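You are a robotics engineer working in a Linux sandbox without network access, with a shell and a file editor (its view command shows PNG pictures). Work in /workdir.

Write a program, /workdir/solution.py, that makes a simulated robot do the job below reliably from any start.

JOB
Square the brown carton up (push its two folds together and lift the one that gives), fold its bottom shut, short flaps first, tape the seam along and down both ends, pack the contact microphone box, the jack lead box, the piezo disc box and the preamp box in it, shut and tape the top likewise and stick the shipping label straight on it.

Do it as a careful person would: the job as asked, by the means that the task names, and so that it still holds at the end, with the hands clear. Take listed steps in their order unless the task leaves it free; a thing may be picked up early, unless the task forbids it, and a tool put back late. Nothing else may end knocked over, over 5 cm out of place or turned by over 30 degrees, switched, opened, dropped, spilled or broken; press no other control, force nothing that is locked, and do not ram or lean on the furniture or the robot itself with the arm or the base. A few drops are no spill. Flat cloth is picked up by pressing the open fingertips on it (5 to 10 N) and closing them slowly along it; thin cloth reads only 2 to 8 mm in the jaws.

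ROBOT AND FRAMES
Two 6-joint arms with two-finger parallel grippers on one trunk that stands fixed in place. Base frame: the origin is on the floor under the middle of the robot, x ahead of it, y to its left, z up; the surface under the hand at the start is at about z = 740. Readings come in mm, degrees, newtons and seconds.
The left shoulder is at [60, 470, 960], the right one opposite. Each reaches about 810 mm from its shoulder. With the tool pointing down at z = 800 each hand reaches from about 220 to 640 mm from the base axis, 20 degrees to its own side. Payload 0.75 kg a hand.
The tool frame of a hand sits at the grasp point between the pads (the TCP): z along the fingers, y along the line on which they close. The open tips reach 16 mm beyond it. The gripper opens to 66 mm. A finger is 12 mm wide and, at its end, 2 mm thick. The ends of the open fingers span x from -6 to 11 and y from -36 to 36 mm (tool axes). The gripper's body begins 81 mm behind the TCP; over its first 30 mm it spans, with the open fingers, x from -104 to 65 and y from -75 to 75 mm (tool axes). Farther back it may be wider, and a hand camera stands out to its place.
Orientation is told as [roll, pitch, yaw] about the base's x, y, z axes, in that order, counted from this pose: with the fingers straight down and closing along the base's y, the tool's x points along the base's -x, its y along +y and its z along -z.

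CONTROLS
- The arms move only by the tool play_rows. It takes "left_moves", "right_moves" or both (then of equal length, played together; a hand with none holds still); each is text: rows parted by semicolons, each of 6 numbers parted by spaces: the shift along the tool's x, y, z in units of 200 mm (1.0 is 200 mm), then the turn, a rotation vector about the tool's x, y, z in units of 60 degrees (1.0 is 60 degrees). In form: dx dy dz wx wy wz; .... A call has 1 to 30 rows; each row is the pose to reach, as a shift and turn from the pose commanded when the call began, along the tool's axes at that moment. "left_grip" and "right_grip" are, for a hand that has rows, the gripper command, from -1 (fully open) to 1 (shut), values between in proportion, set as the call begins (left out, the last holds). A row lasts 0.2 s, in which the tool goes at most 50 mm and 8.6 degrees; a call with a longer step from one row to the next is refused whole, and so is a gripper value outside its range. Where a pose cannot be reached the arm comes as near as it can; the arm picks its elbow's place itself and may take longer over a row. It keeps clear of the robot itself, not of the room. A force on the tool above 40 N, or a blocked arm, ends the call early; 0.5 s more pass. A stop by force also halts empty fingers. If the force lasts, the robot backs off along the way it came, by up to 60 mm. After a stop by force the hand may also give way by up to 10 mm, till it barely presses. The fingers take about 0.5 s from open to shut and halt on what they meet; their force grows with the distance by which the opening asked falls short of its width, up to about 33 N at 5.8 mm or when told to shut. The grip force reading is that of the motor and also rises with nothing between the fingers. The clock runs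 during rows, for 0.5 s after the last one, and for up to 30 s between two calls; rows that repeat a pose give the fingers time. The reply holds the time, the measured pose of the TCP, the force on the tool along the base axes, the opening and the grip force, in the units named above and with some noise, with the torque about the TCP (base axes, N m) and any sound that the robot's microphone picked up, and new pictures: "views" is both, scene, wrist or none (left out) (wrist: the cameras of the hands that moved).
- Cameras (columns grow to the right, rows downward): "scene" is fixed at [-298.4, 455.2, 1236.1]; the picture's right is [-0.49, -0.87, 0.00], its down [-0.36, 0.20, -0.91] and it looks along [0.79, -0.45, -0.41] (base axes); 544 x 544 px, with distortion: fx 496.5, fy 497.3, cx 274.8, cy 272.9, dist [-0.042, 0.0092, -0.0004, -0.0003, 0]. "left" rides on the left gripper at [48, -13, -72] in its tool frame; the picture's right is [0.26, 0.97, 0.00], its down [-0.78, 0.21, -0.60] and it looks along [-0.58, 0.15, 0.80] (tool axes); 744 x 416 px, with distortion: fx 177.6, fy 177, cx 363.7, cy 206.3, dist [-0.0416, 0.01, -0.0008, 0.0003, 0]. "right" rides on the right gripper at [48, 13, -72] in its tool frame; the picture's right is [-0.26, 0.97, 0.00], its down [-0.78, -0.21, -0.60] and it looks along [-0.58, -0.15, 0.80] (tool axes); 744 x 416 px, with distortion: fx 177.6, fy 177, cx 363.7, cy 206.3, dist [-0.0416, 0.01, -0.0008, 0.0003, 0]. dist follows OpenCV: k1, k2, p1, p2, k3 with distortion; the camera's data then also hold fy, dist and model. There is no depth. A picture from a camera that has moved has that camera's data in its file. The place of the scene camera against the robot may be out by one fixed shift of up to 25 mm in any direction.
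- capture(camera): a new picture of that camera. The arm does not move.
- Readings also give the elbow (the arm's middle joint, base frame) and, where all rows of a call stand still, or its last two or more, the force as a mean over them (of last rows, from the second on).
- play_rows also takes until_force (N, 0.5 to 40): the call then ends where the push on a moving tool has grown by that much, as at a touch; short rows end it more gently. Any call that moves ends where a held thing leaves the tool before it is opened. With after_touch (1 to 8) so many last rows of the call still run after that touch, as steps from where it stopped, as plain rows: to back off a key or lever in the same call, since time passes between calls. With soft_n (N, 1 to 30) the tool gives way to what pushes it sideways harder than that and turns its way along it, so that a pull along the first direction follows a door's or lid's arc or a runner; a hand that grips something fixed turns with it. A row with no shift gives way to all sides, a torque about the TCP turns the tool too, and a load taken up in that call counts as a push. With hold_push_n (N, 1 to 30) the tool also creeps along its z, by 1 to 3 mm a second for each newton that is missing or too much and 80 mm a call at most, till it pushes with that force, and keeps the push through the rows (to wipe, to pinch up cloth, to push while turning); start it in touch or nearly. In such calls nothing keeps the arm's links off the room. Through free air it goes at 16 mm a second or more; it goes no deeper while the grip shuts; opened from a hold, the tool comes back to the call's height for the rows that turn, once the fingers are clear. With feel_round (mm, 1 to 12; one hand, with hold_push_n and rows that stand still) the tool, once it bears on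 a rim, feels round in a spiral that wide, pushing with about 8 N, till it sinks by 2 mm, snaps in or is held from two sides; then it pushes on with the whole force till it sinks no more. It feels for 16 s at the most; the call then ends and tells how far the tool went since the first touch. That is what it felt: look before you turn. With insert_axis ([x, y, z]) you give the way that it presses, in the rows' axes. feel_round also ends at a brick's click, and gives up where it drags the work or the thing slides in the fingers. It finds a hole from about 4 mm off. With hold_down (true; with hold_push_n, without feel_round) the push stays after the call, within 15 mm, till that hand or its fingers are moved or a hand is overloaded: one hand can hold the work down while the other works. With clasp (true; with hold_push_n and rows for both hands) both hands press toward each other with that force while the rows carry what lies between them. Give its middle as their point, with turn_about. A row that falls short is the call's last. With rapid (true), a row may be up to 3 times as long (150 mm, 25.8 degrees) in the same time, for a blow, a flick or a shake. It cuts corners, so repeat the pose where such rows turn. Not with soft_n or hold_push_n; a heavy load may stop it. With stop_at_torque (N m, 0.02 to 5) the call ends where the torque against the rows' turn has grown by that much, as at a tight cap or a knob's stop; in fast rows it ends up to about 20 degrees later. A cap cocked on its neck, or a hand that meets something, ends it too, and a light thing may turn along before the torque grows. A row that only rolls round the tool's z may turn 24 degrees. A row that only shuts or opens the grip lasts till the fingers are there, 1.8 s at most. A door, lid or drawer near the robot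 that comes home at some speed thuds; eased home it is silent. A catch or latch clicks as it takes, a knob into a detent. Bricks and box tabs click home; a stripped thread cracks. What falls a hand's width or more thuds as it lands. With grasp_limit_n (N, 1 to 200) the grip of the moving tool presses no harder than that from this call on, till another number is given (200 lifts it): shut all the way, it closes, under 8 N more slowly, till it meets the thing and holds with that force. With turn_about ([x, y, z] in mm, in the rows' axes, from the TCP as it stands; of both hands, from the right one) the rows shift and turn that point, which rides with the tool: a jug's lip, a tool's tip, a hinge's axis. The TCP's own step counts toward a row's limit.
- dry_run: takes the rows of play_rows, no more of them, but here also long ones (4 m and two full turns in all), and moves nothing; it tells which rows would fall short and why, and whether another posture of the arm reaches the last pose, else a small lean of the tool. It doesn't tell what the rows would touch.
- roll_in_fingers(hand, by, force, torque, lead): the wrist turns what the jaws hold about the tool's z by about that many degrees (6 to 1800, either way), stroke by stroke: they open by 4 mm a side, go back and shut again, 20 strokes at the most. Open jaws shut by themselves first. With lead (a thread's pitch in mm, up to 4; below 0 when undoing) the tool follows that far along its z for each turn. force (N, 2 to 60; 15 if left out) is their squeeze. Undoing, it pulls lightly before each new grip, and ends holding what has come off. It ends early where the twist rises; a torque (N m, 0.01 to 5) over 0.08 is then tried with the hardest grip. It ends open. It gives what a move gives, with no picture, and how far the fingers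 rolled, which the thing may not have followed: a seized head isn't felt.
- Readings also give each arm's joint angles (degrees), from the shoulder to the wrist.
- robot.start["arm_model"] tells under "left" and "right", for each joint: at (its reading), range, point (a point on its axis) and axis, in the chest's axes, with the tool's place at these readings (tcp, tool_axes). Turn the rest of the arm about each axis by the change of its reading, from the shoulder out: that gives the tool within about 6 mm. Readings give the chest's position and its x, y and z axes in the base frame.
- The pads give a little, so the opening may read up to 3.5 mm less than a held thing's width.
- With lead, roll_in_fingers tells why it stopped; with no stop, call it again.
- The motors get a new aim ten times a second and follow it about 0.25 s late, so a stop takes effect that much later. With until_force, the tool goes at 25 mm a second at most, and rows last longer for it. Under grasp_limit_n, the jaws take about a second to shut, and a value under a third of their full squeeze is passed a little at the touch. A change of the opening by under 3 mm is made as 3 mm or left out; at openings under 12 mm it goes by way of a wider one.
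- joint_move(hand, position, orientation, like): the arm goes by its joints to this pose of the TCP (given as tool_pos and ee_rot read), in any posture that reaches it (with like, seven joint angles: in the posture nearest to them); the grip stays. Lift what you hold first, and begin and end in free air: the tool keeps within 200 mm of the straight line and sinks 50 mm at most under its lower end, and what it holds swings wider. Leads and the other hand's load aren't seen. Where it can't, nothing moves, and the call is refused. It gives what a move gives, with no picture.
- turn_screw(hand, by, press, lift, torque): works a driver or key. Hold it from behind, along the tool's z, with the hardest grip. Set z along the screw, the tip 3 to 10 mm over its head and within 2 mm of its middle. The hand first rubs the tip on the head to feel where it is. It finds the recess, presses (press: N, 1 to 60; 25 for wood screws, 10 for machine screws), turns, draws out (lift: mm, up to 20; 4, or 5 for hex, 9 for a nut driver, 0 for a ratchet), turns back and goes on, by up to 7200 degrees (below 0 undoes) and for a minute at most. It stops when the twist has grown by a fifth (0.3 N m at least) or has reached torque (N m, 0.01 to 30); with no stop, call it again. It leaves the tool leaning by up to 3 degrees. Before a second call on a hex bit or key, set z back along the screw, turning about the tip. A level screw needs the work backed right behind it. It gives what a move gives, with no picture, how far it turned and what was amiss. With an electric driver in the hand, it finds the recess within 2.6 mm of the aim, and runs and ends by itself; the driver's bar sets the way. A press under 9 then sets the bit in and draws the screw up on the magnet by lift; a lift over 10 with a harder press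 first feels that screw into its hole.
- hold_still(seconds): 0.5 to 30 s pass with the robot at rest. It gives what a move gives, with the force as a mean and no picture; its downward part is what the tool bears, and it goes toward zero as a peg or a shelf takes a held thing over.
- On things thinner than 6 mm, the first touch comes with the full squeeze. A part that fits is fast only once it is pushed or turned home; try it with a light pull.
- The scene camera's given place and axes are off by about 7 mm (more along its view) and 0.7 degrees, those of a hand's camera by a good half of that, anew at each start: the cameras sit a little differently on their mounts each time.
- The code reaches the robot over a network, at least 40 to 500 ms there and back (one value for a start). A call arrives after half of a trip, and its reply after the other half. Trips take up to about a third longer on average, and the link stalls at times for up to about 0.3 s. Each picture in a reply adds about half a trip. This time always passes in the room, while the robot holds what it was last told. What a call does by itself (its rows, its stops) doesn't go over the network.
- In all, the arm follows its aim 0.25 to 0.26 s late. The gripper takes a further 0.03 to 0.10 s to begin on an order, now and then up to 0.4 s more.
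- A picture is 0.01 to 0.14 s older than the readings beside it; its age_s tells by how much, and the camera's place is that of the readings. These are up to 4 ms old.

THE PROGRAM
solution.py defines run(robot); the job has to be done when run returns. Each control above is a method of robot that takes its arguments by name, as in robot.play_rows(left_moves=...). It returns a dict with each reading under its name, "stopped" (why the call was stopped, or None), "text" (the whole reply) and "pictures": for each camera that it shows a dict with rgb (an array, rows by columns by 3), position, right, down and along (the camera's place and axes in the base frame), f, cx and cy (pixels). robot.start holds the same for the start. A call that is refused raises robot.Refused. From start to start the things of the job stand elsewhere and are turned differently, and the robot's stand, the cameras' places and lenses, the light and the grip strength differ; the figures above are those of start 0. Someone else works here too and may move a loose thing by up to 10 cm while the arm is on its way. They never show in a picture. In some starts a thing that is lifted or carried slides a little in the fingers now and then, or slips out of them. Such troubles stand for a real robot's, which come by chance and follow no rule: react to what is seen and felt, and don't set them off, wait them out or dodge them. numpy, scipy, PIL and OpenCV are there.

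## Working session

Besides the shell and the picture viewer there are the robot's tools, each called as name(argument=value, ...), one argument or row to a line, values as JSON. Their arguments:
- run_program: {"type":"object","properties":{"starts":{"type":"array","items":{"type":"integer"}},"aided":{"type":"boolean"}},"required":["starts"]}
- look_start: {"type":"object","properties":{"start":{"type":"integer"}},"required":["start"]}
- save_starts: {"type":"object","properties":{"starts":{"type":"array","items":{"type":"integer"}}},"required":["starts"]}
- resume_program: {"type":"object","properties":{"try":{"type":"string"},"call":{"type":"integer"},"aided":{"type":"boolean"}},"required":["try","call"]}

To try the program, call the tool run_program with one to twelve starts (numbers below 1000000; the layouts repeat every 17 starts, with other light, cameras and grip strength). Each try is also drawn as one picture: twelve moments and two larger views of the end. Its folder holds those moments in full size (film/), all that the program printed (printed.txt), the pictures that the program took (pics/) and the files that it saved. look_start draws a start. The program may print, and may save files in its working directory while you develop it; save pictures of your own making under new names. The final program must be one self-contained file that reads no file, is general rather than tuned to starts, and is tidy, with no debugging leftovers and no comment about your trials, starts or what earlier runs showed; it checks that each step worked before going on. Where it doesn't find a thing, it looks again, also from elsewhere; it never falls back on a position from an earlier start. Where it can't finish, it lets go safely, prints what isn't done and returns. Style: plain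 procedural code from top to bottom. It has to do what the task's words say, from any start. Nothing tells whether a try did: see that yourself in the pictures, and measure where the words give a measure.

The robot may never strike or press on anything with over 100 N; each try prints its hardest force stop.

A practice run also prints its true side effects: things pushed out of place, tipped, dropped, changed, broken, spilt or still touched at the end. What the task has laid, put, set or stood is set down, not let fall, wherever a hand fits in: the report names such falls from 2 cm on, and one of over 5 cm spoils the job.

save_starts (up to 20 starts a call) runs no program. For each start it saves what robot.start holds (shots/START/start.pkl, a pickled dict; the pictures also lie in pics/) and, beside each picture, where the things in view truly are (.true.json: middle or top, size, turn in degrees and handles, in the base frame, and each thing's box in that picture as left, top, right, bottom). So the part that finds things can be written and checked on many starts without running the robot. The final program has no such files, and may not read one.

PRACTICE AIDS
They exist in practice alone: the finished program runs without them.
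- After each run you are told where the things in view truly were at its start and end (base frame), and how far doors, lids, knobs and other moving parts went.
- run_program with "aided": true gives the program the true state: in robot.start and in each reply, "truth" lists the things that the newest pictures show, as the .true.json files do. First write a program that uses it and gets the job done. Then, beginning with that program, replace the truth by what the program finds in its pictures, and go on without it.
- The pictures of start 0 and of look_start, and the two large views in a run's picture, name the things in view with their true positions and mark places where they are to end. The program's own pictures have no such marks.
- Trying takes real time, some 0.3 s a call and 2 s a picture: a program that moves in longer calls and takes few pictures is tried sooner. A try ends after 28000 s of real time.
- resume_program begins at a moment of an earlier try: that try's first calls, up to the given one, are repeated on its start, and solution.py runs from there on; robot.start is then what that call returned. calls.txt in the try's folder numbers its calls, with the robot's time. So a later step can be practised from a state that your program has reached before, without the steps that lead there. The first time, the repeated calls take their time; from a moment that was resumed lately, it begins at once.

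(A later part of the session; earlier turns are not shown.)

View /workdir/v/m1.png

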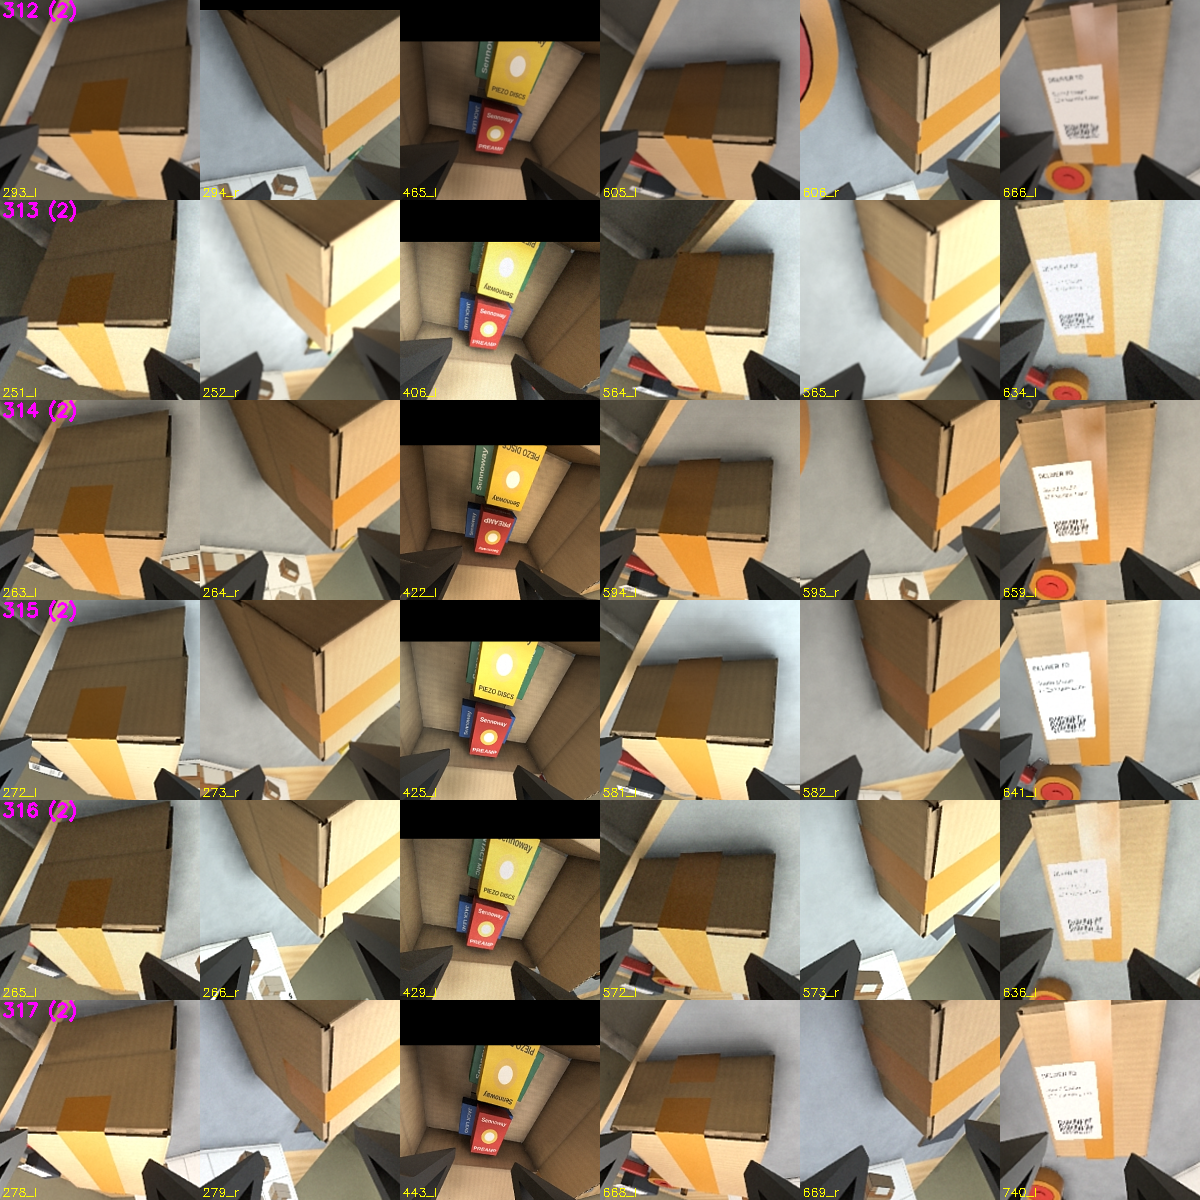

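View /workdir/v/m2.png

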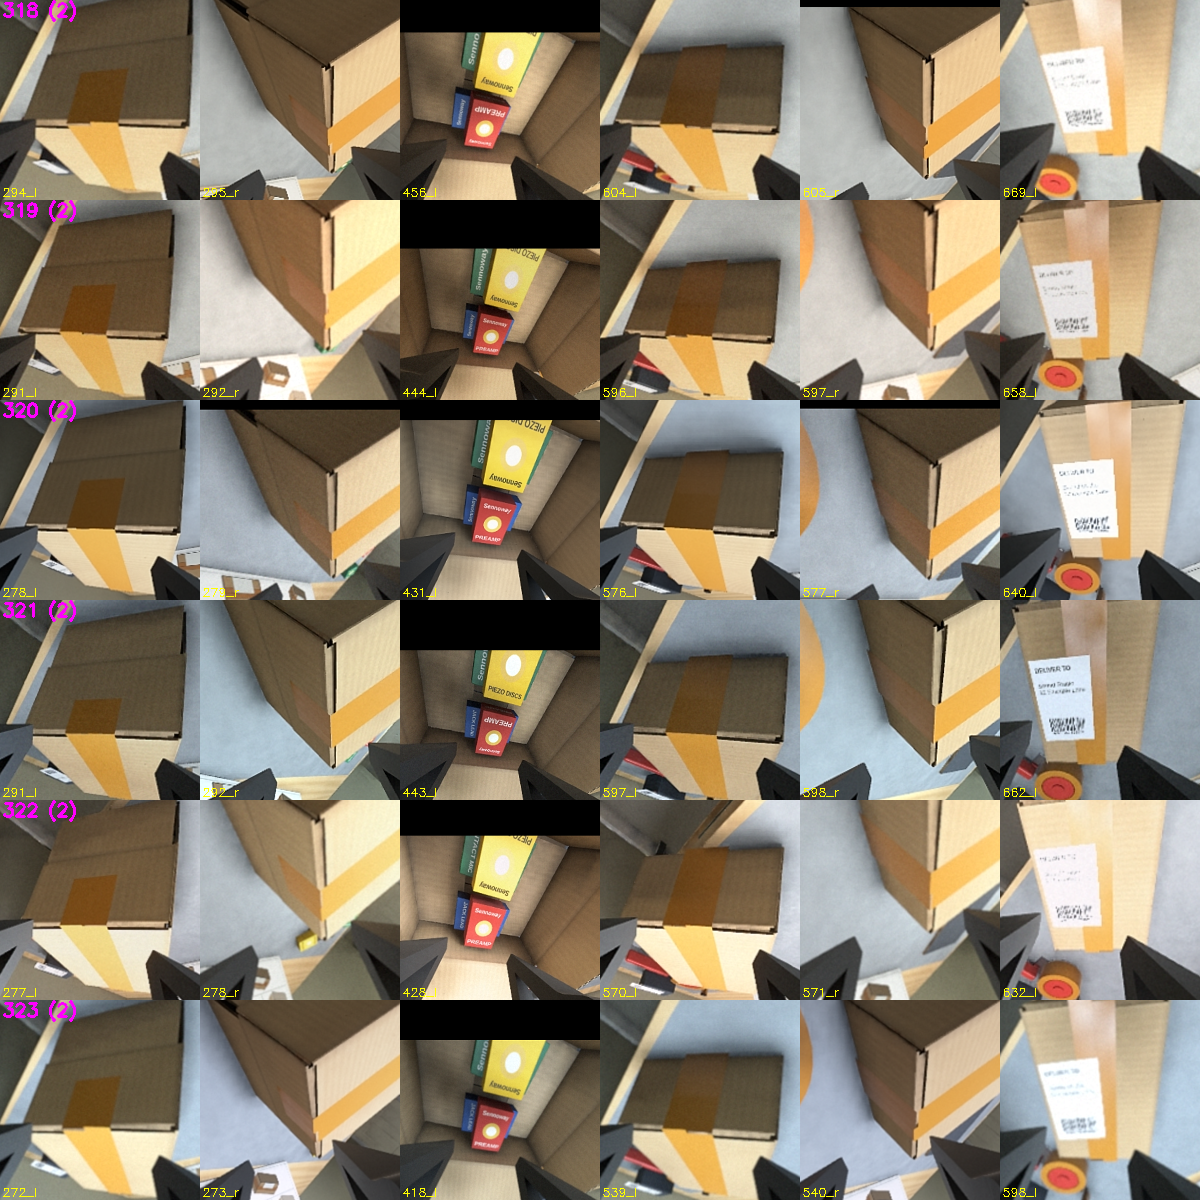

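```bash
cd /workdir && md5sum solution.py solution_123.py && wc -l solution.py && grep -nE "open\(|truth|pickle|imwrite|\.save\(|start [0-9]{1,3}" solution.py | head -20; ls -t | head -30
```

```text
63be4d3fb5c4b0f6020c67fd7a70e2e0  solution.py
63be4d3fb5c4b0f6020c67fd7a70e2e0  solution_123.py
2068 solution.py
runs
solution_123.py
solution.py
dev
__pycache__
src_bak_118
v
solution_118.py
src_bak_112
solution_106.py
src_bak_105
src_bak_ctx12
shots
src
src_bak_ctx11
src_bak_ctx10
s.sh
src_bak_ctx9
r.sh
l.sh
st.sh
src_bak_ctx7
old
mk.sh
pics
start0
```

run_program(
  starts=[324,325,326,327,328],
  aided=false,
)

```text
start 324: the program ran to its end; ended at 1178 s after 602 calls; force stops 0; side effects: none; picture: runs/124_start324/film.png
truly, at the start (base frame, mm): brown carton middle [475.0, 35.0, 742.0], turned -90.0 degrees; contact microphone box middle [589.0, 403.0, 766.0], turned 26.0 degrees; brown carton inside top [432.0, 35.0, 818.0], turned -90.0 degrees; jack lead box middle [510.0, 260.0, 765.0], turned 84.0 degrees; piezo disc box middle [629.0, 251.0, 760.0], turned -130.0 degrees; preamp box middle [358.0, 365.0, 766.0], turned 18.0 degrees; shipping label middle [500.0, -476.0, 815.0], turned -92.0 degrees; brown carton back bottom flap middle [388.0, -115.0, 751.0], turned to 0.0 degrees (shut 90.0, open 0.0); brown carton back wall middle [475.0, -115.0, 751.0], turned to 178.0 degrees (shut 90.0, open 0.0); brown carton front bottom flap middle [388.0, 35.0, 742.0], turned to 0.0 degrees (shut 90.0, open 0.0); brown carton left bottom flap middle [392.0, 65.0, 748.0], turned to 0.0 degrees (shut 90.0, open 0.0); brown carton left wall middle [475.0, 65.0, 748.0], turned to 2.0 degrees (shut 90.0, open 0.0); brown carton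 back top flap middle [561.0, -115.0, 751.0], turned to 0.0 degrees (shut 90.0, open 0.0); red tape gun middle [478.0, -311.0, 769.0], turned 10.0 degrees; brown carton front top flap middle [561.0, 35.0, 742.0], turned to 0.0 degrees (shut 90.0, open 0.0); order board middle [466.0, 313.0, 744.0], turned -99.0 degrees
truly, at the end (base frame, mm): brown carton middle [432.0, 22.0, 790.0], turned -39.0 degrees; shipping label middle [362.0, -65.0, 840.0], turned 52.0 degrees; red tape gun middle [480.0, -313.0, 769.0], turned 10.0 degrees; order board middle [466.0, 313.0, 744.0], turned -99.0 degrees; brown carton back top flap middle [356.0, -65.0, 838.0], turned to 90.5 degrees (shut 90.0, open 0.0); brown carton back wall middle [332.0, -95.0, 790.0], turned to 88.5 degrees (shut 90.0, open 0.0); brown carton right top flap middle [436.0, -79.0, 831.0], turned to 95.4 degrees (shut 90.0, open 0.0); label feeder middle [526.0, -477.0, 777.0], turned -92.0 degrees; brown carton right wall middle [465.0, -104.0, 790.0], turned to 91.5 degrees (shut 90.0, open 0.0); brown carton front top flap middle [408.0, -8.0, 838.0], turned to 90.5 degrees (shut 90.0, open 0.0); brown carton left top flap middle [328.0, 6.0, 831.0], turned to 94.3 degrees (shut 90.0, open 0.0); brown carton left wall middle [299.0, 31.0, 790.0], turned to 91.5 degrees (shut 90.0, open 0.0)
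truly, parts that move: brown carton back bottom flap turns from 90 (shut) to 0 (open) degrees: 0 at the start, -15.5 to 90.4 on the way, 90.1 at the end; brown carton back wall turns from 90 (shut) to 0 (open) degrees: 178 at the start, 45 to 178 on the way, 88.5 at the end; brown carton front bottom flap turns from 90 (shut) to 0 (open) degrees: 0 at the start, 0 to 90.4 on the way, 90.1 at the end; brown carton left bottom flap turns from 90 (shut) to 0 (open) degrees: 0 at the start, -0.5 to 154.3 on the way, 89.8 at the end; brown carton left wall turns from 90 (shut) to 0 (open) degrees: 2 at the start, 2 to 135 on the way, 91.5 at the end; brown carton back top flap turns from 90 (shut) to 0 (open) degrees: 0 at the start, -51.8 to 90.6 on the way, 90.5 at the end; brown carton front top flap turns from 90 (shut) to 0 (open) degrees: 0 at the start, -50.4 to 90.5 on the way, 90.5 at the end; brown carton right bottom flap turns from 90 (shut) to 0 (open) degrees: -0 at the start, -0 to 153.4 on the way, 89.7 at the end
The carton is packed, taped and labelled.

start 325: the program ran to its end; ended at 1154 s after 612 calls; force stops 0; side effects: none; picture: runs/124_start325/film.png
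truly, at the start (base frame, mm): brown carton middle [475.0, 85.0, 742.0], turned -90.0 degrees; contact microphone box middle [626.0, 345.0, 767.0], turned 122.0 degrees; brown carton inside top [432.0, 85.0, 818.0], turned -90.0 degrees; jack lead box middle [378.0, 418.0, 765.0], turned 158.0 degrees; piezo disc box middle [503.0, 290.0, 763.0], turned -22.0 degrees; preamp box middle [370.0, 242.0, 762.0], turned 78.0 degrees; shipping label middle [504.0, -426.0, 815.0], turned -98.0 degrees; brown carton back bottom flap middle [388.0, -65.0, 751.0], turned to 0.0 degrees (shut 90.0, open 0.0); order board middle [503.0, 354.0, 744.0], turned -93.0 degrees; brown carton back wall middle [475.0, -65.0, 751.0], turned to 178.0 degrees (shut 90.0, open 0.0); brown carton front bottom flap middle [388.0, 85.0, 742.0], turned to 0.0 degrees (shut 90.0, open 0.0); brown carton left bottom flap middle [392.0, 115.0, 748.0], turned to 0.0 degrees (shut 90.0, open 0.0); brown carton back top flap middle [561.0, -65.0, 751.0], turned to 0.0 degrees (shut 90.0, open 0.0); brown carton left wall middle [475.0, 115.0, 748.0], turned to 2.0 degrees (shut 90.0, open 0.0); red tape gun middle [498.0, -258.0, 769.0], turned 6.0 degrees; brown carton front top flap middle [561.0, 85.0, 742.0], turned to 0.0 degrees (shut 90.0, open 0.0)
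truly, at the end (base frame, mm): brown carton middle [431.0, 26.0, 790.0], turned -39.0 degrees; shipping label middle [362.0, -60.0, 840.0], turned 52.0 degrees; red tape gun middle [500.0, -258.0, 769.0], turned 5.0 degrees; order board middle [503.0, 354.0, 744.0], turned -93.0 degrees; brown carton back top flap middle [356.0, -61.0, 838.0], turned to 90.5 degrees (shut 90.0, open 0.0); label feeder middle [530.0, -430.0, 777.0], turned -98.0 degrees; brown carton back wall middle [332.0, -91.0, 790.0], turned to 88.5 degrees (shut 90.0, open 0.0); brown carton right top flap middle [436.0, -75.0, 832.0], turned to 93.1 degrees (shut 90.0, open 0.0); brown carton right wall middle [465.0, -100.0, 790.0], turned to 91.5 degrees (shut 90.0, open 0.0); brown carton front top flap middle [407.0, -3.0, 838.0], turned to 90.4 degrees (shut 90.0, open 0.0); brown carton left top flap middle [327.0, 10.0, 830.0], turned to 95.7 degrees (shut 90.0, open 0.0); brown carton left wall middle [298.0, 35.0, 790.0], turned to 91.5 degrees (shut 90.0, open 0.0)
truly, parts that move: brown carton back bottom flap turns from 90 (shut) to 0 (open) degrees: 0 at the start, -24.1 to 90.3 on the way, 90.1 at the end; brown carton back wall turns from 90 (shut) to 0 (open) degrees: 178 at the start, 45 to 178 on the way, 88.5 at the end; brown carton front bottom flap turns from 90 (shut) to 0 (open) degrees: 0 at the start, -1.4 to 90.3 on the way, 90.1 at the end; brown carton left bottom flap turns from 90 (shut) to 0 (open) degrees: 0 at the start, -0.3 to 148.4 on the way, 89.8 at the end; brown carton back top flap turns from 90 (shut) to 0 (open) degrees: 0 at the start, -51.7 to 90.6 on the way, 90.5 at the end; brown carton left wall turns from 90 (shut) to 0 (open) degrees: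 2 at the start, 2 to 135 on the way, 91.5 at the end; brown carton front top flap turns from 90 (shut) to 0 (open) degrees: 0 at the start, -53.9 to 90.5 on the way, 90.4 at the end; brown carton left top flap turns from 90 (shut) to 0 (open) degrees: 0 at the start, -1.3 to 158.8 on the way, 95.7 at the end
The carton is packed, taped and labelled.

start 326: the program ran to its end; ended at 1169 s after 637 calls; force stops 0; side effects: none; picture: runs/124_start326/film.png
truly, at the start (base frame, mm): brown carton middle [425.0, 85.0, 742.0], turned -90.0 degrees; contact microphone box middle [596.0, 409.0, 767.0], turned -77.0 degrees; brown carton inside top [382.0, 85.0, 818.0], turned -90.0 degrees; jack lead box middle [487.0, 449.0, 765.0], turned -171.0 degrees; piezo disc box middle [566.0, 288.0, 763.0], turned -48.0 degrees; preamp box middle [464.0, 299.0, 766.0], turned 98.0 degrees; shipping label middle [448.0, -424.0, 815.0], turned -102.0 degrees; order board middle [464.0, 355.0, 744.0], turned -84.0 degrees; brown carton back bottom flap middle [338.0, -65.0, 751.0], turned to 0.0 degrees (shut 90.0, open 0.0); brown carton left wall middle [425.0, 115.0, 748.0], turned to 2.0 degrees (shut 90.0, open 0.0); brown carton left bottom flap middle [342.0, 115.0, 748.0], turned to 0.0 degrees (shut 90.0, open 0.0); brown carton left top flap middle [507.0, 115.0, 748.0], turned to 0.0 degrees (shut 90.0, open 0.0); brown carton back wall middle [425.0, -65.0, 751.0], turned to 178.0 degrees (shut 90.0, open 0.0); brown carton front bottom flap middle [338.0, 85.0, 742.0], turned to 0.0 degrees (shut 90.0, open 0.0); brown carton front top flap middle [511.0, 85.0, 742.0], turned to 0.0 degrees (shut 90.0, open 0.0); brown carton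 back top flap middle [511.0, -65.0, 751.0], turned to 0.0 degrees (shut 90.0, open 0.0)
truly, at the end (base frame, mm): brown carton middle [429.0, 23.0, 790.0], turned -39.0 degrees; shipping label middle [362.0, -63.0, 840.0], turned 51.0 degrees; red tape gun middle [415.0, -261.0, 769.0], turned 10.0 degrees; label feeder middle [473.0, -429.0, 777.0], turned -102.0 degrees; order board middle [464.0, 355.0, 744.0], turned -84.0 degrees; brown carton back top flap middle [352.0, -63.0, 838.0], turned to 90.4 degrees (shut 90.0, open 0.0); brown carton right top flap middle [433.0, -78.0, 830.0], turned to 95.6 degrees (shut 90.0, open 0.0); brown carton back wall middle [328.0, -93.0, 790.0], turned to 88.4 degrees (shut 90.0, open 0.0); brown carton right wall middle [461.0, -103.0, 790.0], turned to 91.6 degrees (shut 90.0, open 0.0); brown carton left top flap middle [325.0, 8.0, 833.0], turned to 92.3 degrees (shut 90.0, open 0.0); brown carton front top flap middle [405.0, -6.0, 838.0], turned to 90.4 degrees (shut 90.0, open 0.0); brown carton left wall middle [296.0, 33.0, 790.0], turned to 91.6 degrees (shut 90.0, open 0.0)
truly, parts that move: brown carton back bottom flap turns from 90 (shut) to 0 (open) degrees: 0 at the start, -18.2 to 90.3 on the way, 90 at the end; brown carton left wall turns from 90 (shut) to 0 (open) degrees: 2 at the start, 2 to 135 on the way, 91.6 at the end; brown carton left bottom flap turns from 90 (shut) to 0 (open) degrees: 0 at the start, -0.2 to 162 on the way, 89.7 at the end; brown carton left top flap turns from 90 (shut) to 0 (open) degrees: 0 at the start, -1.9 to 158.1 on the way, 92.3 at the end; brown carton back wall turns from 90 (shut) to 0 (open) degrees: 178 at the start, 45 to 178 on the way, 88.4 at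 the end; brown carton front bottom flap turns from 90 (shut) to 0 (open) degrees: 0 at the start, -1.5 to 90.3 on the way, 90 at the end; brown carton front top flap turns from 90 (shut) to 0 (open) degrees: 0 at the start, -54.6 to 90.5 on the way, 90.4 at the end; brown carton back top flap turns from 90 (shut) to 0 (open) degrees: 0 at the start, -52.3 to 90.5 on the way, 90.4 at the end
The carton is packed, taped and labelled.

start 327: the program ran to its end; ended at 1113 s after 616 calls; force stops 0; side effects: none; picture: runs/124_start327/film.png
truly, at the start (base frame, mm): brown carton middle [425.0, 85.0, 742.0], turned -90.0 degrees; contact microphone box middle [535.0, 446.0, 767.0], turned 92.0 degrees; brown carton inside top [382.0, 85.0, 818.0], turned -90.0 degrees; jack lead box middle [384.0, 455.0, 765.0], turned 76.0 degrees; piezo disc box middle [552.0, 274.0, 763.0], turned -151.0 degrees; preamp box middle [358.0, 351.0, 766.0], turned -29.0 degrees; shipping label middle [425.0, -417.0, 815.0], turned -87.0 degrees; order board middle [426.0, 363.0, 744.0], turned -93.0 degrees; brown carton back bottom flap middle [338.0, -65.0, 751.0], turned to 0.0 degrees (shut 90.0, open 0.0); brown carton back wall middle [425.0, -65.0, 751.0], turned to 178.0 degrees (shut 90.0, open 0.0); brown carton front bottom flap middle [338.0, 85.0, 742.0], turned to 0.0 degrees (shut 90.0, open 0.0); brown carton left bottom flap middle [342.0, 115.0, 748.0], turned to 0.0 degrees (shut 90.0, open 0.0); brown carton left wall middle [425.0, 115.0, 748.0], turned to 2.0 degrees (shut 90.0, open 0.0); brown carton back top flap middle [511.0, -65.0, 751.0], turned to 0.0 degrees (shut 90.0, open 0.0); brown carton left top flap middle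 [507.0, 115.0, 748.0], turned to 0.0 degrees (shut 90.0, open 0.0); red tape gun middle [435.0, -262.0, 769.0], turned 11.0 degrees
truly, at the end (base frame, mm): brown carton middle [426.0, 17.0, 790.0], turned -40.0 degrees; shipping label middle [353.0, -68.0, 840.0], turned 51.0 degrees; label feeder middle [451.0, -415.0, 777.0], turned -87.0 degrees; order board middle [426.0, 363.0, 744.0], turned -93.0 degrees; red tape gun middle [442.0, -263.0, 769.0], turned 11.0 degrees; brown carton back top flap middle [348.0, -68.0, 838.0], turned to 90.3 degrees (shut 90.0, open 0.0); brown carton right top flap middle [428.0, -83.0, 832.0], turned to 93.4 degrees (shut 90.0, open 0.0); brown carton back wall middle [323.0, -98.0, 790.0], turned to 88.0 degrees (shut 90.0, open 0.0); brown carton right wall middle [457.0, -109.0, 790.0], turned to 92.0 degrees (shut 90.0, open 0.0); brown carton front top flap middle [401.0, -13.0, 838.0], turned to 90.3 degrees (shut 90.0, open 0.0); brown carton left top flap middle [321.0, 2.0, 834.0], turned to 90.6 degrees (shut 90.0, open 0.0); brown carton left wall middle [293.0, 28.0, 790.0], turned to 92.0 degrees (shut 90.0, open 0.0)
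truly, parts that move: brown carton back bottom flap turns from 90 (shut) to 0 (open) degrees: 0 at the start, -11.2 to 90.4 on the way, 90 at the end; brown carton back wall turns from 90 (shut) to 0 (open) degrees: 178 at the start, 45 to 178 on the way, 88 at the end; brown carton front bottom flap turns from 90 (shut) to 0 (open) degrees: 0 at the start, -1.5 to 90.4 on the way, 90 at the end; brown carton left bottom flap turns from 90 (shut) to 0 (open) degrees: 0 at the start, -0.1 to 151.3 on the way, 89.7 at the end; brown carton left wall turns from 90 (shut) to 0 (open) degrees: 2 at the start, 2 to 135 on the way, 92 at the end; brown carton back top flap turns from 90 (shut) to 0 (open) degrees: 0 at the start, -53.1 to 90.4 on the way, 90.3 at the end; brown carton left top flap turns from 90 (shut) to 0 (open) degrees: 0 at the start, -1.4 to 156.6 on the way, 90.6 at the end; brown carton front top flap turns from 90 (shut) to 0 (open) degrees: 0 at the start, -51.3 to 90.4 on the way, 90.3 at the end
The carton is packed, taped and labelled.

start 328: the program ran to its end; ended at 1179 s after 655 calls; force stops 0; side effects: none; picture: runs/124_start328/film.png
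truly, at the start (base frame, mm): brown carton middle [424.0, 85.0, 742.0], turned -90.0 degrees; contact microphone box middle [535.0, 412.0, 767.0], turned -105.0 degrees; brown carton inside top [382.0, 85.0, 818.0], turned -90.0 degrees; jack lead box middle [348.0, 453.0, 763.0], turned 117.0 degrees; piezo disc box middle [431.0, 240.0, 762.0], turned -80.0 degrees; preamp box middle [400.0, 323.0, 766.0], turned -79.0 degrees; shipping label middle [445.0, -430.0, 815.0], turned -95.0 degrees; brown carton back bottom flap middle [338.0, -65.0, 751.0], turned to 0.0 degrees (shut 90.0, open 0.0); order board middle [439.0, 347.0, 744.0], turned -88.0 degrees; brown carton front bottom flap middle [338.0, 85.0, 742.0], turned to 0.0 degrees (shut 90.0, open 0.0); brown carton left bottom flap middle [342.0, 115.0, 748.0], turned to 0.0 degrees (shut 90.0, open 0.0); brown carton back wall middle [425.0, -65.0, 751.0], turned to 178.0 degrees (shut 90.0, open 0.0); brown carton left wall middle [424.0, 115.0, 748.0], turned to 2.0 degrees (shut 90.0, open 0.0); brown carton back top flap middle [511.0, -65.0, 751.0], turned to 0.0 degrees (shut 90.0, open 0.0); brown carton front top flap middle [511.0, 85.0, 742.0], turned to 0.0 degrees (shut 90.0, open 0.0); brown carton left top flap middle [507.0, 115.0, 748.0], turned to 0.0 degrees (shut 90.0, open 0.0)
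truly, at the end (base frame, mm): brown carton middle [432.0, 24.0, 790.0], turned -40.0 degrees; shipping label middle [360.0, -63.0, 840.0], turned 51.0 degrees; order board middle [439.0, 347.0, 744.0], turned -88.0 degrees; red tape gun middle [448.0, -255.0, 769.0], turned 6.0 degrees; label feeder middle [471.0, -433.0, 777.0], turned -95.0 degrees; brown carton back top flap middle [356.0, -63.0, 838.0], turned to 90.5 degrees (shut 90.0, open 0.0); brown carton right top flap middle [435.0, -78.0, 831.0], turned to 94.3 degrees (shut 90.0, open 0.0); brown carton back wall middle [331.0, -92.0, 790.0], turned to 89.2 degrees (shut 90.0, open 0.0); brown carton right wall middle [463.0, -103.0, 790.0], turned to 90.8 degrees (shut 90.0, open 0.0); brown carton left top flap middle [328.0, 9.0, 832.0], turned to 93.8 degrees (shut 90.0, open 0.0); brown carton front top flap middle [407.0, -5.0, 838.0], turned to 90.5 degrees (shut 90.0, open 0.0); brown carton left wall middle [300.0, 34.0, 790.0], turned to 90.8 degrees (shut 90.0, open 0.0); brown carton back bottom flap middle [356.0, -63.0, 742.0], turned to 90.0 degrees (shut 90.0, open 0.0); brown carton front bottom flap middle [407.0, -5.0, 742.0], turned to 90.0 degrees (shut 90.0, open 0.0)
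truly, parts that move: brown carton back bottom flap turns from 90 (shut) to 0 (open) degrees: 0 at the start, -19.6 to 90.4 on the way, 90 at the end; brown carton front bottom flap turns from 90 (shut) to 0 (open) degrees: 0 at the start, -0.7 to 90.3 on the way, 90 at the end; brown carton left bottom flap turns from 90 (shut) to 0 (open) degrees: 0 at the start, -0.7 to 149.9 on the way, 89.8 at the end; brown carton back wall turns from 90 (shut) to 0 (open) degrees: 178 at the start, 45 to 178 on the way, 89.2 at the end; brown carton left wall turns from 90 (shut) to 0 (open) degrees: 2 at the start, 2 to 135 on the way, 90.8 at the end; brown carton back top flap turns from 90 (shut) to 0 (open) degrees: 0 at the start, -54.4 to 90.5 on the way, 90.5 at the end; brown carton front top flap turns from 90 (shut) to 0 (open) degrees: 0 at the start, -51.5 to 90.6 on the way, 90.5 at the end; brown carton left top flap turns from 90 (shut) to 0 (open) degrees: 0 at the start, -2.1 to 155.9 on the way, 93.8 at the end
The carton is packed, taped and labelled.
```

```bash
cd /workdir && ls -t dev | head -15; ls -t v | head -10; ls runs/124_start324; ls runs/124_start324/pics | wc -l; ls runs/124_start324/pics | tr '\n' ' '
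```

```text
rt3.py
rt4.py
rt2.py
rt.py
moved.py
fr.py
sway.py
far3.py
tails2.py
p2.py
far2.py
far.py
p1.py
verify.py
final.py
m2.png
m.png
m1.png
p.jpg
b.png
a.png
e_flap.pkl
d16
d12
d10
calls.txt
film
film.png
pics
printed.txt
solution.py
374
000_left.json 000_left.png 000_right.json 000_right.png 000_scene.json 000_scene.png 004_scene.json 004_scene.png 006_left.json 006_left.png 007_right.json 007_right.png 010_left.json 010_left.png 011_right.json 011_right.png 014_left.json 014_left.png 015_right.json 015_right.png 018_left.json 018_left.png 019_right.json 019_right.png 023_left.json 023_left.png 024_right.json 024_right.png 029_left.json 029_left.png 030_right.json 030_right.png 034_left.json 034_left.png 035_right.json 035_right.png 039_left.json 039_left.png 040_right.json 040_right.png 045_left.json 045_left.png 046_right.json 046_right.png 049_left.json 049_left.png 050_right.json 050_right.png 055_left.json 055_left.png 057_right.json 057_right.png 059_left.json 059_left.png 060_right.json 060_right.png 063_left.json 063_left.png 064_right.json 064_right.png 065_scene.json 065_scene.png 068_left.json 068_left.png 069_right.json 069_right.png 070_scene.json 070_scene.png 084_left.json 084_left.png 085_right.json 085_right.png 086_scene.json 086_scene.png 090_right.json 090_right.png 091_scene.json 091_scene.png 103_left.json 103_left.png 104_right.json 104_right.png 105_scene.json 105_scene.png 107_left.json 107_left.png 108_right.json 108_right.png 109_scene.json 109_scene.png 120_left.json 120_left.png 121_right.json 121_right.png 122_scene.json 122_scene.png 125_left.json 125_left.png 126_right.json 126_right.png 127_scene.json 127_scene.png 139_left.json 139_left.png 140_right.json 140_right.png 141_scene.json 141_scene.png 147_left.json 147_left.png 149_right.json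 149_right.png 150_scene.json 150_scene.png 175_right.json 175_right.png 176_scene.json 176_scene.png 178_right.json 178_right.png 179_scene.json 179_scene.png 184_right.json 184_right.png 185_scene.json 185_scene.png 189_right.json 189_right.png 190_scene.json 190_scene.png 191_scene.json 191_scene.png 199_right.json 199_right.png 200_scene.json 200_scene.png 202_scene.json 202_scene.png 214_right.json 214_right.png 215_scene.json 215_scene.png 224_scene.json 224_scene.png 228_scene.json 228_scene.png 233_scene.json 233_scene.png 258_left.json 258_left.png 259_right.json 259_right.png 260_scene.json 260_scene.png 263_left.json 263_left.png 264_right.json 264_right.png 265_scene.json 265_scene.png 271_left.json 271_left.png 272_right.json 272_right.png 273_scene.json 273_scene.png 283_left.json 283_left.png 284_right.json 284_right.png 285_scene.json 285_scene.png 291_left.json 291_left.png 292_right.json 292_right.png 293_scene.json 293_scene.png 304_left.json 304_left.png 305_right.json 305_right.png 306_scene.json 306_scene.png 310_left.json 310_left.png 311_scene.json 311_scene.png 313_left.json 313_left.png 314_scene.json 314_scene.png 322_left.json 322_left.png 323_right.json 323_right.png 324_right.json 324_right.png 325_scene.json 325_scene.png 331_left.json 331_left.png 332_right.json 332_right.png 334_left.json 334_left.png 335_scene.json 335_scene.png 337_left.json 337_left.png 338_scene.json 338_scene.png 346_left.json 346_left.png 347_right.json 347_right.png 348_right.json 348_right.png 349_scene.json 349_scene.png 355_left.json 355_left.png 356_right.json 356_right.png 358_left.json 358_left.png 359_scene.json 359_scene.png 361_left.json 361_left.png 362_scene.json 362_scene.png 371_left.json 371_left.png 372_right.json 372_right.png 373_right.json 373_right.png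 374_scene.json 374_scene.png 380_left.json 380_left.png 381_right.json 381_right.png 383_left.json 383_left.png 384_scene.json 384_scene.png 388_left.json 388_left.png 389_scene.json 389_scene.png 403_left.json 403_left.png 404_right.json 404_right.png 405_right.json 405_right.png 406_scene.json 406_scene.png 413_left.json 413_left.png 414_right.json 414_right.png 417_left.json 417_left.png 418_right.json 418_right.png 419_scene.json 419_scene.png 423_left.json 423_left.png 424_right.json 424_right.png 425_scene.json 425_scene.png 435_left.json 435_left.png 436_right.json 436_right.png 437_scene.json 437_scene.png 442_left.json 442_left.png 443_right.json 443_right.png 444_scene.json 444_scene.png 452_left.json 452_left.png 453_right.json 453_right.png 454_scene.json 454_scene.png 459_left.json 459_left.png 460_right.json 460_right.png 461_scene.json 461_scene.png 484_right.json 484_right.png 485_scene.json 485_scene.png 487_right.json 487_right.png 488_scene.json 488_scene.png 493_right.json 493_right.png 494_scene.json 494_scene.png 500_right.json 500_right.png 501_scene.json 501_scene.png 502_scene.json 502_scene.png 508_right.json 508_right.png 509_scene.json 509_scene.png 511_scene.json 511_scene.png 523_right.json 523_right.png 524_scene.json 524_scene.png 533_scene.json 533_scene.png 537_scene.json 537_scene.png 542_scene.json 542_scene.png 564_left.json 564_left.png 565_right.json 565_right.png 566_scene.json 566_scene.png 568_left.json 568_left.png 569_right.json 569_right.png 570_scene.json 570_scene.png 572_left.json 572_left.png 573_right.json 573_right.png 574_scene.json 574_scene.png 577_right.json 577_right.png 578_scene.json 578_scene.png 583_right.json 583_right.png 584_scene.json 584_scene.png 595_left.json 595_left.png 596_scene.json 596_scene.png 597_left.json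 597_left.png 598_scene.json 598_scene.png 628_left.json 628_left.png 629_right.json 629_right.png 630_scene.json 630_scene.png 
```

View /workdir/runs/124_start324/film.png

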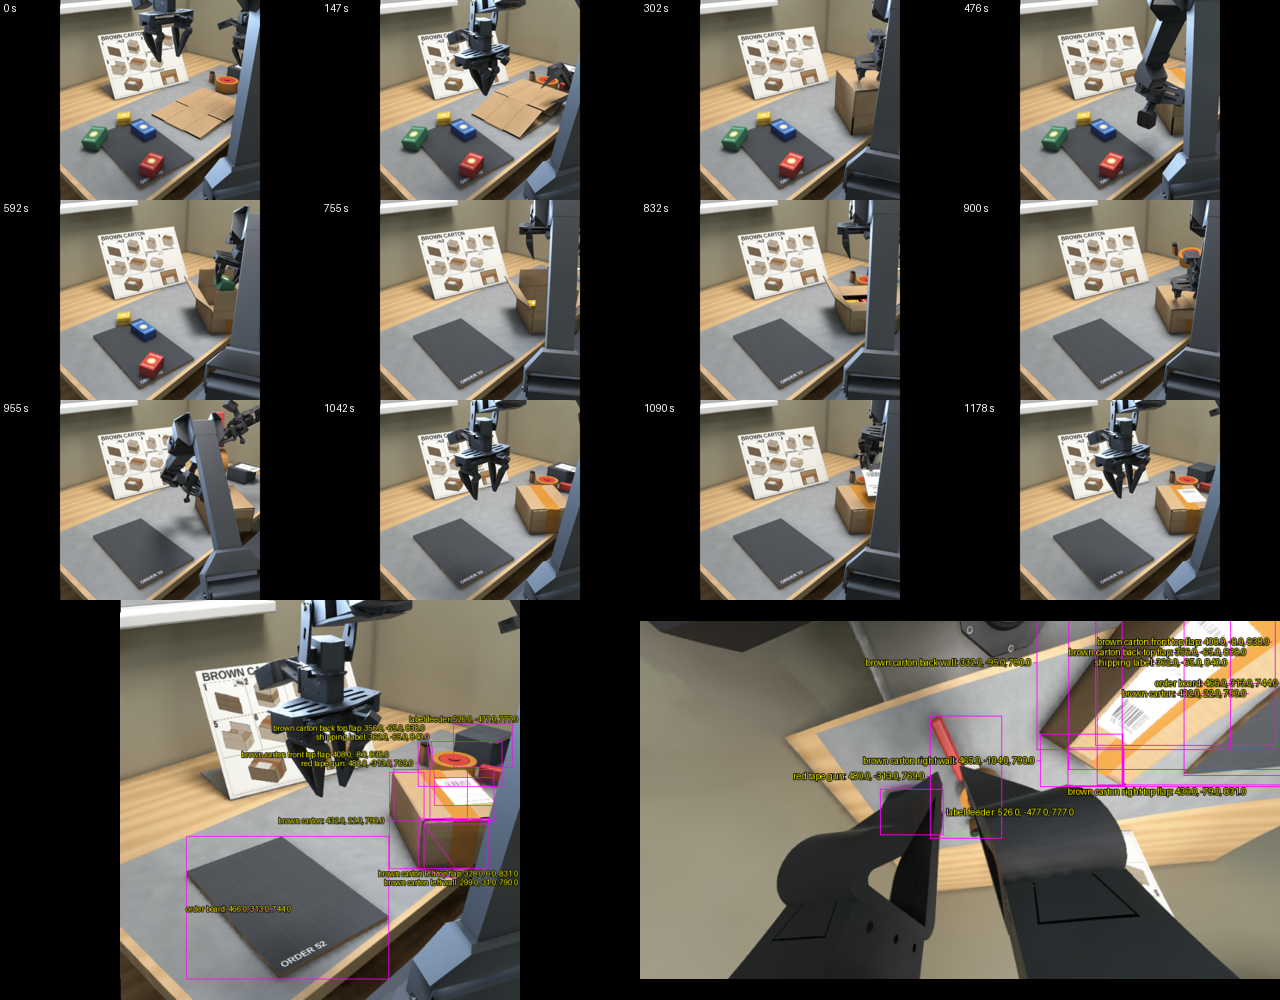

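```bash
cd /workdir && cat dev/verify.py; python3 dev/verify.py 124_start32; ls -la v/m.png
```

```text
"""Montage of the last end views of the bottom and the top, the packed carton and the label, from a run's own pictures."""
import sys, glob, json, os, cv2, numpy as np
def cam(f): return json.load(open(f[:-4] + ".json"))
def crop(f, at, half, size=200):
    d = cam(f); l = np.array([d["right"], d["down"], d["along"]]) @ (np.array(at) - d["position"])
    x, y = d["cx"] + d["f"] * l[0] / l[2], d["cy"] + d["f"] * l[1] / l[2]
    r = half * d["f"] / np.linalg.norm(l) * (np.linalg.norm(l) / l[2]) ** 1.5
    M = np.array([[size / 2 / r, 0, size / 2 - x * size / 2 / r], [0, size / 2 / r, size / 2 - y * size / 2 / r]])
    t = cv2.warpAffine(cv2.imread(f), M, (size, size), flags=cv2.INTER_CUBIC)
    cv2.putText(t, os.path.basename(f)[:5], (2, size - 4), 0, 0.4, (0, 255, 255), 1)
    return t
rows = []
dirs = sorted(d for a in sys.argv[1:] for d in glob.glob("/workdir/runs/%s*" % a))
u = np.array([np.cos(np.radians(140)), np.sin(np.radians(140)), 0]); C = np.array([381, -38, 0.0])
for d in dirs:
    fs = sorted(glob.glob(d + "/pics/*.png"), key=lambda f: int(os.path.basename(f).split("_")[0]))
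    kinds = [f.split("_")[-1][:-4] for f in fs]
    ends = [i for i in range(60, len(fs) - 2) if kinds[i:i + 3] == ["left", "right", "scene"] and np.linalg.norm(np.array(cam(fs[i])["position"][:2]) - (229, 158)) < 45
            and abs(cam(fs[i])["along"][2] + 0.29) < 0.22 and cam(fs[i + 1])["position"][1] < -200]
    packs = [i for i in range(len(fs) - 3) if kinds[i:i + 4] == ["left", "right", "right", "scene"]]
    first = packs[0] if packs else len(fs)
    tiles = []
    for group, z in (([i for i in ends if i < first], 912), ([i for i in ends if i > first], 836)):
        if group:
            i = group[-1]
            tiles += [crop(fs[i], C + 108 * u + [0, 0, z - 35], 95), crop(fs[i + 1], C - 108 * u + [0, 0, z - 35], 95)]
        else:
            tiles += [np.zeros((200, 200, 3), np.uint8)] * 2
    tiles.insert(2, crop(fs[packs[-1] + 4], C + [0, 0, 800], 120) if packs else tiles[0] * 0)
    tiles.append(crop([f for f in fs if "left" in os.path.basename(f)][-1], C + [0, 0, 836], 135))
    t = np.hstack(tiles); cv2.putText(t, d.split("start")[-1] + " (%d)" % len(ends), (2, 16), 0, 0.6, (255, 0, 255), 2); rows.append(t)
cv2.imwrite("/workdir/v/m.png", np.vstack(rows))
-rw-r--r-- 1 agent agent 1734174 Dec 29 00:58 v/m.png
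```

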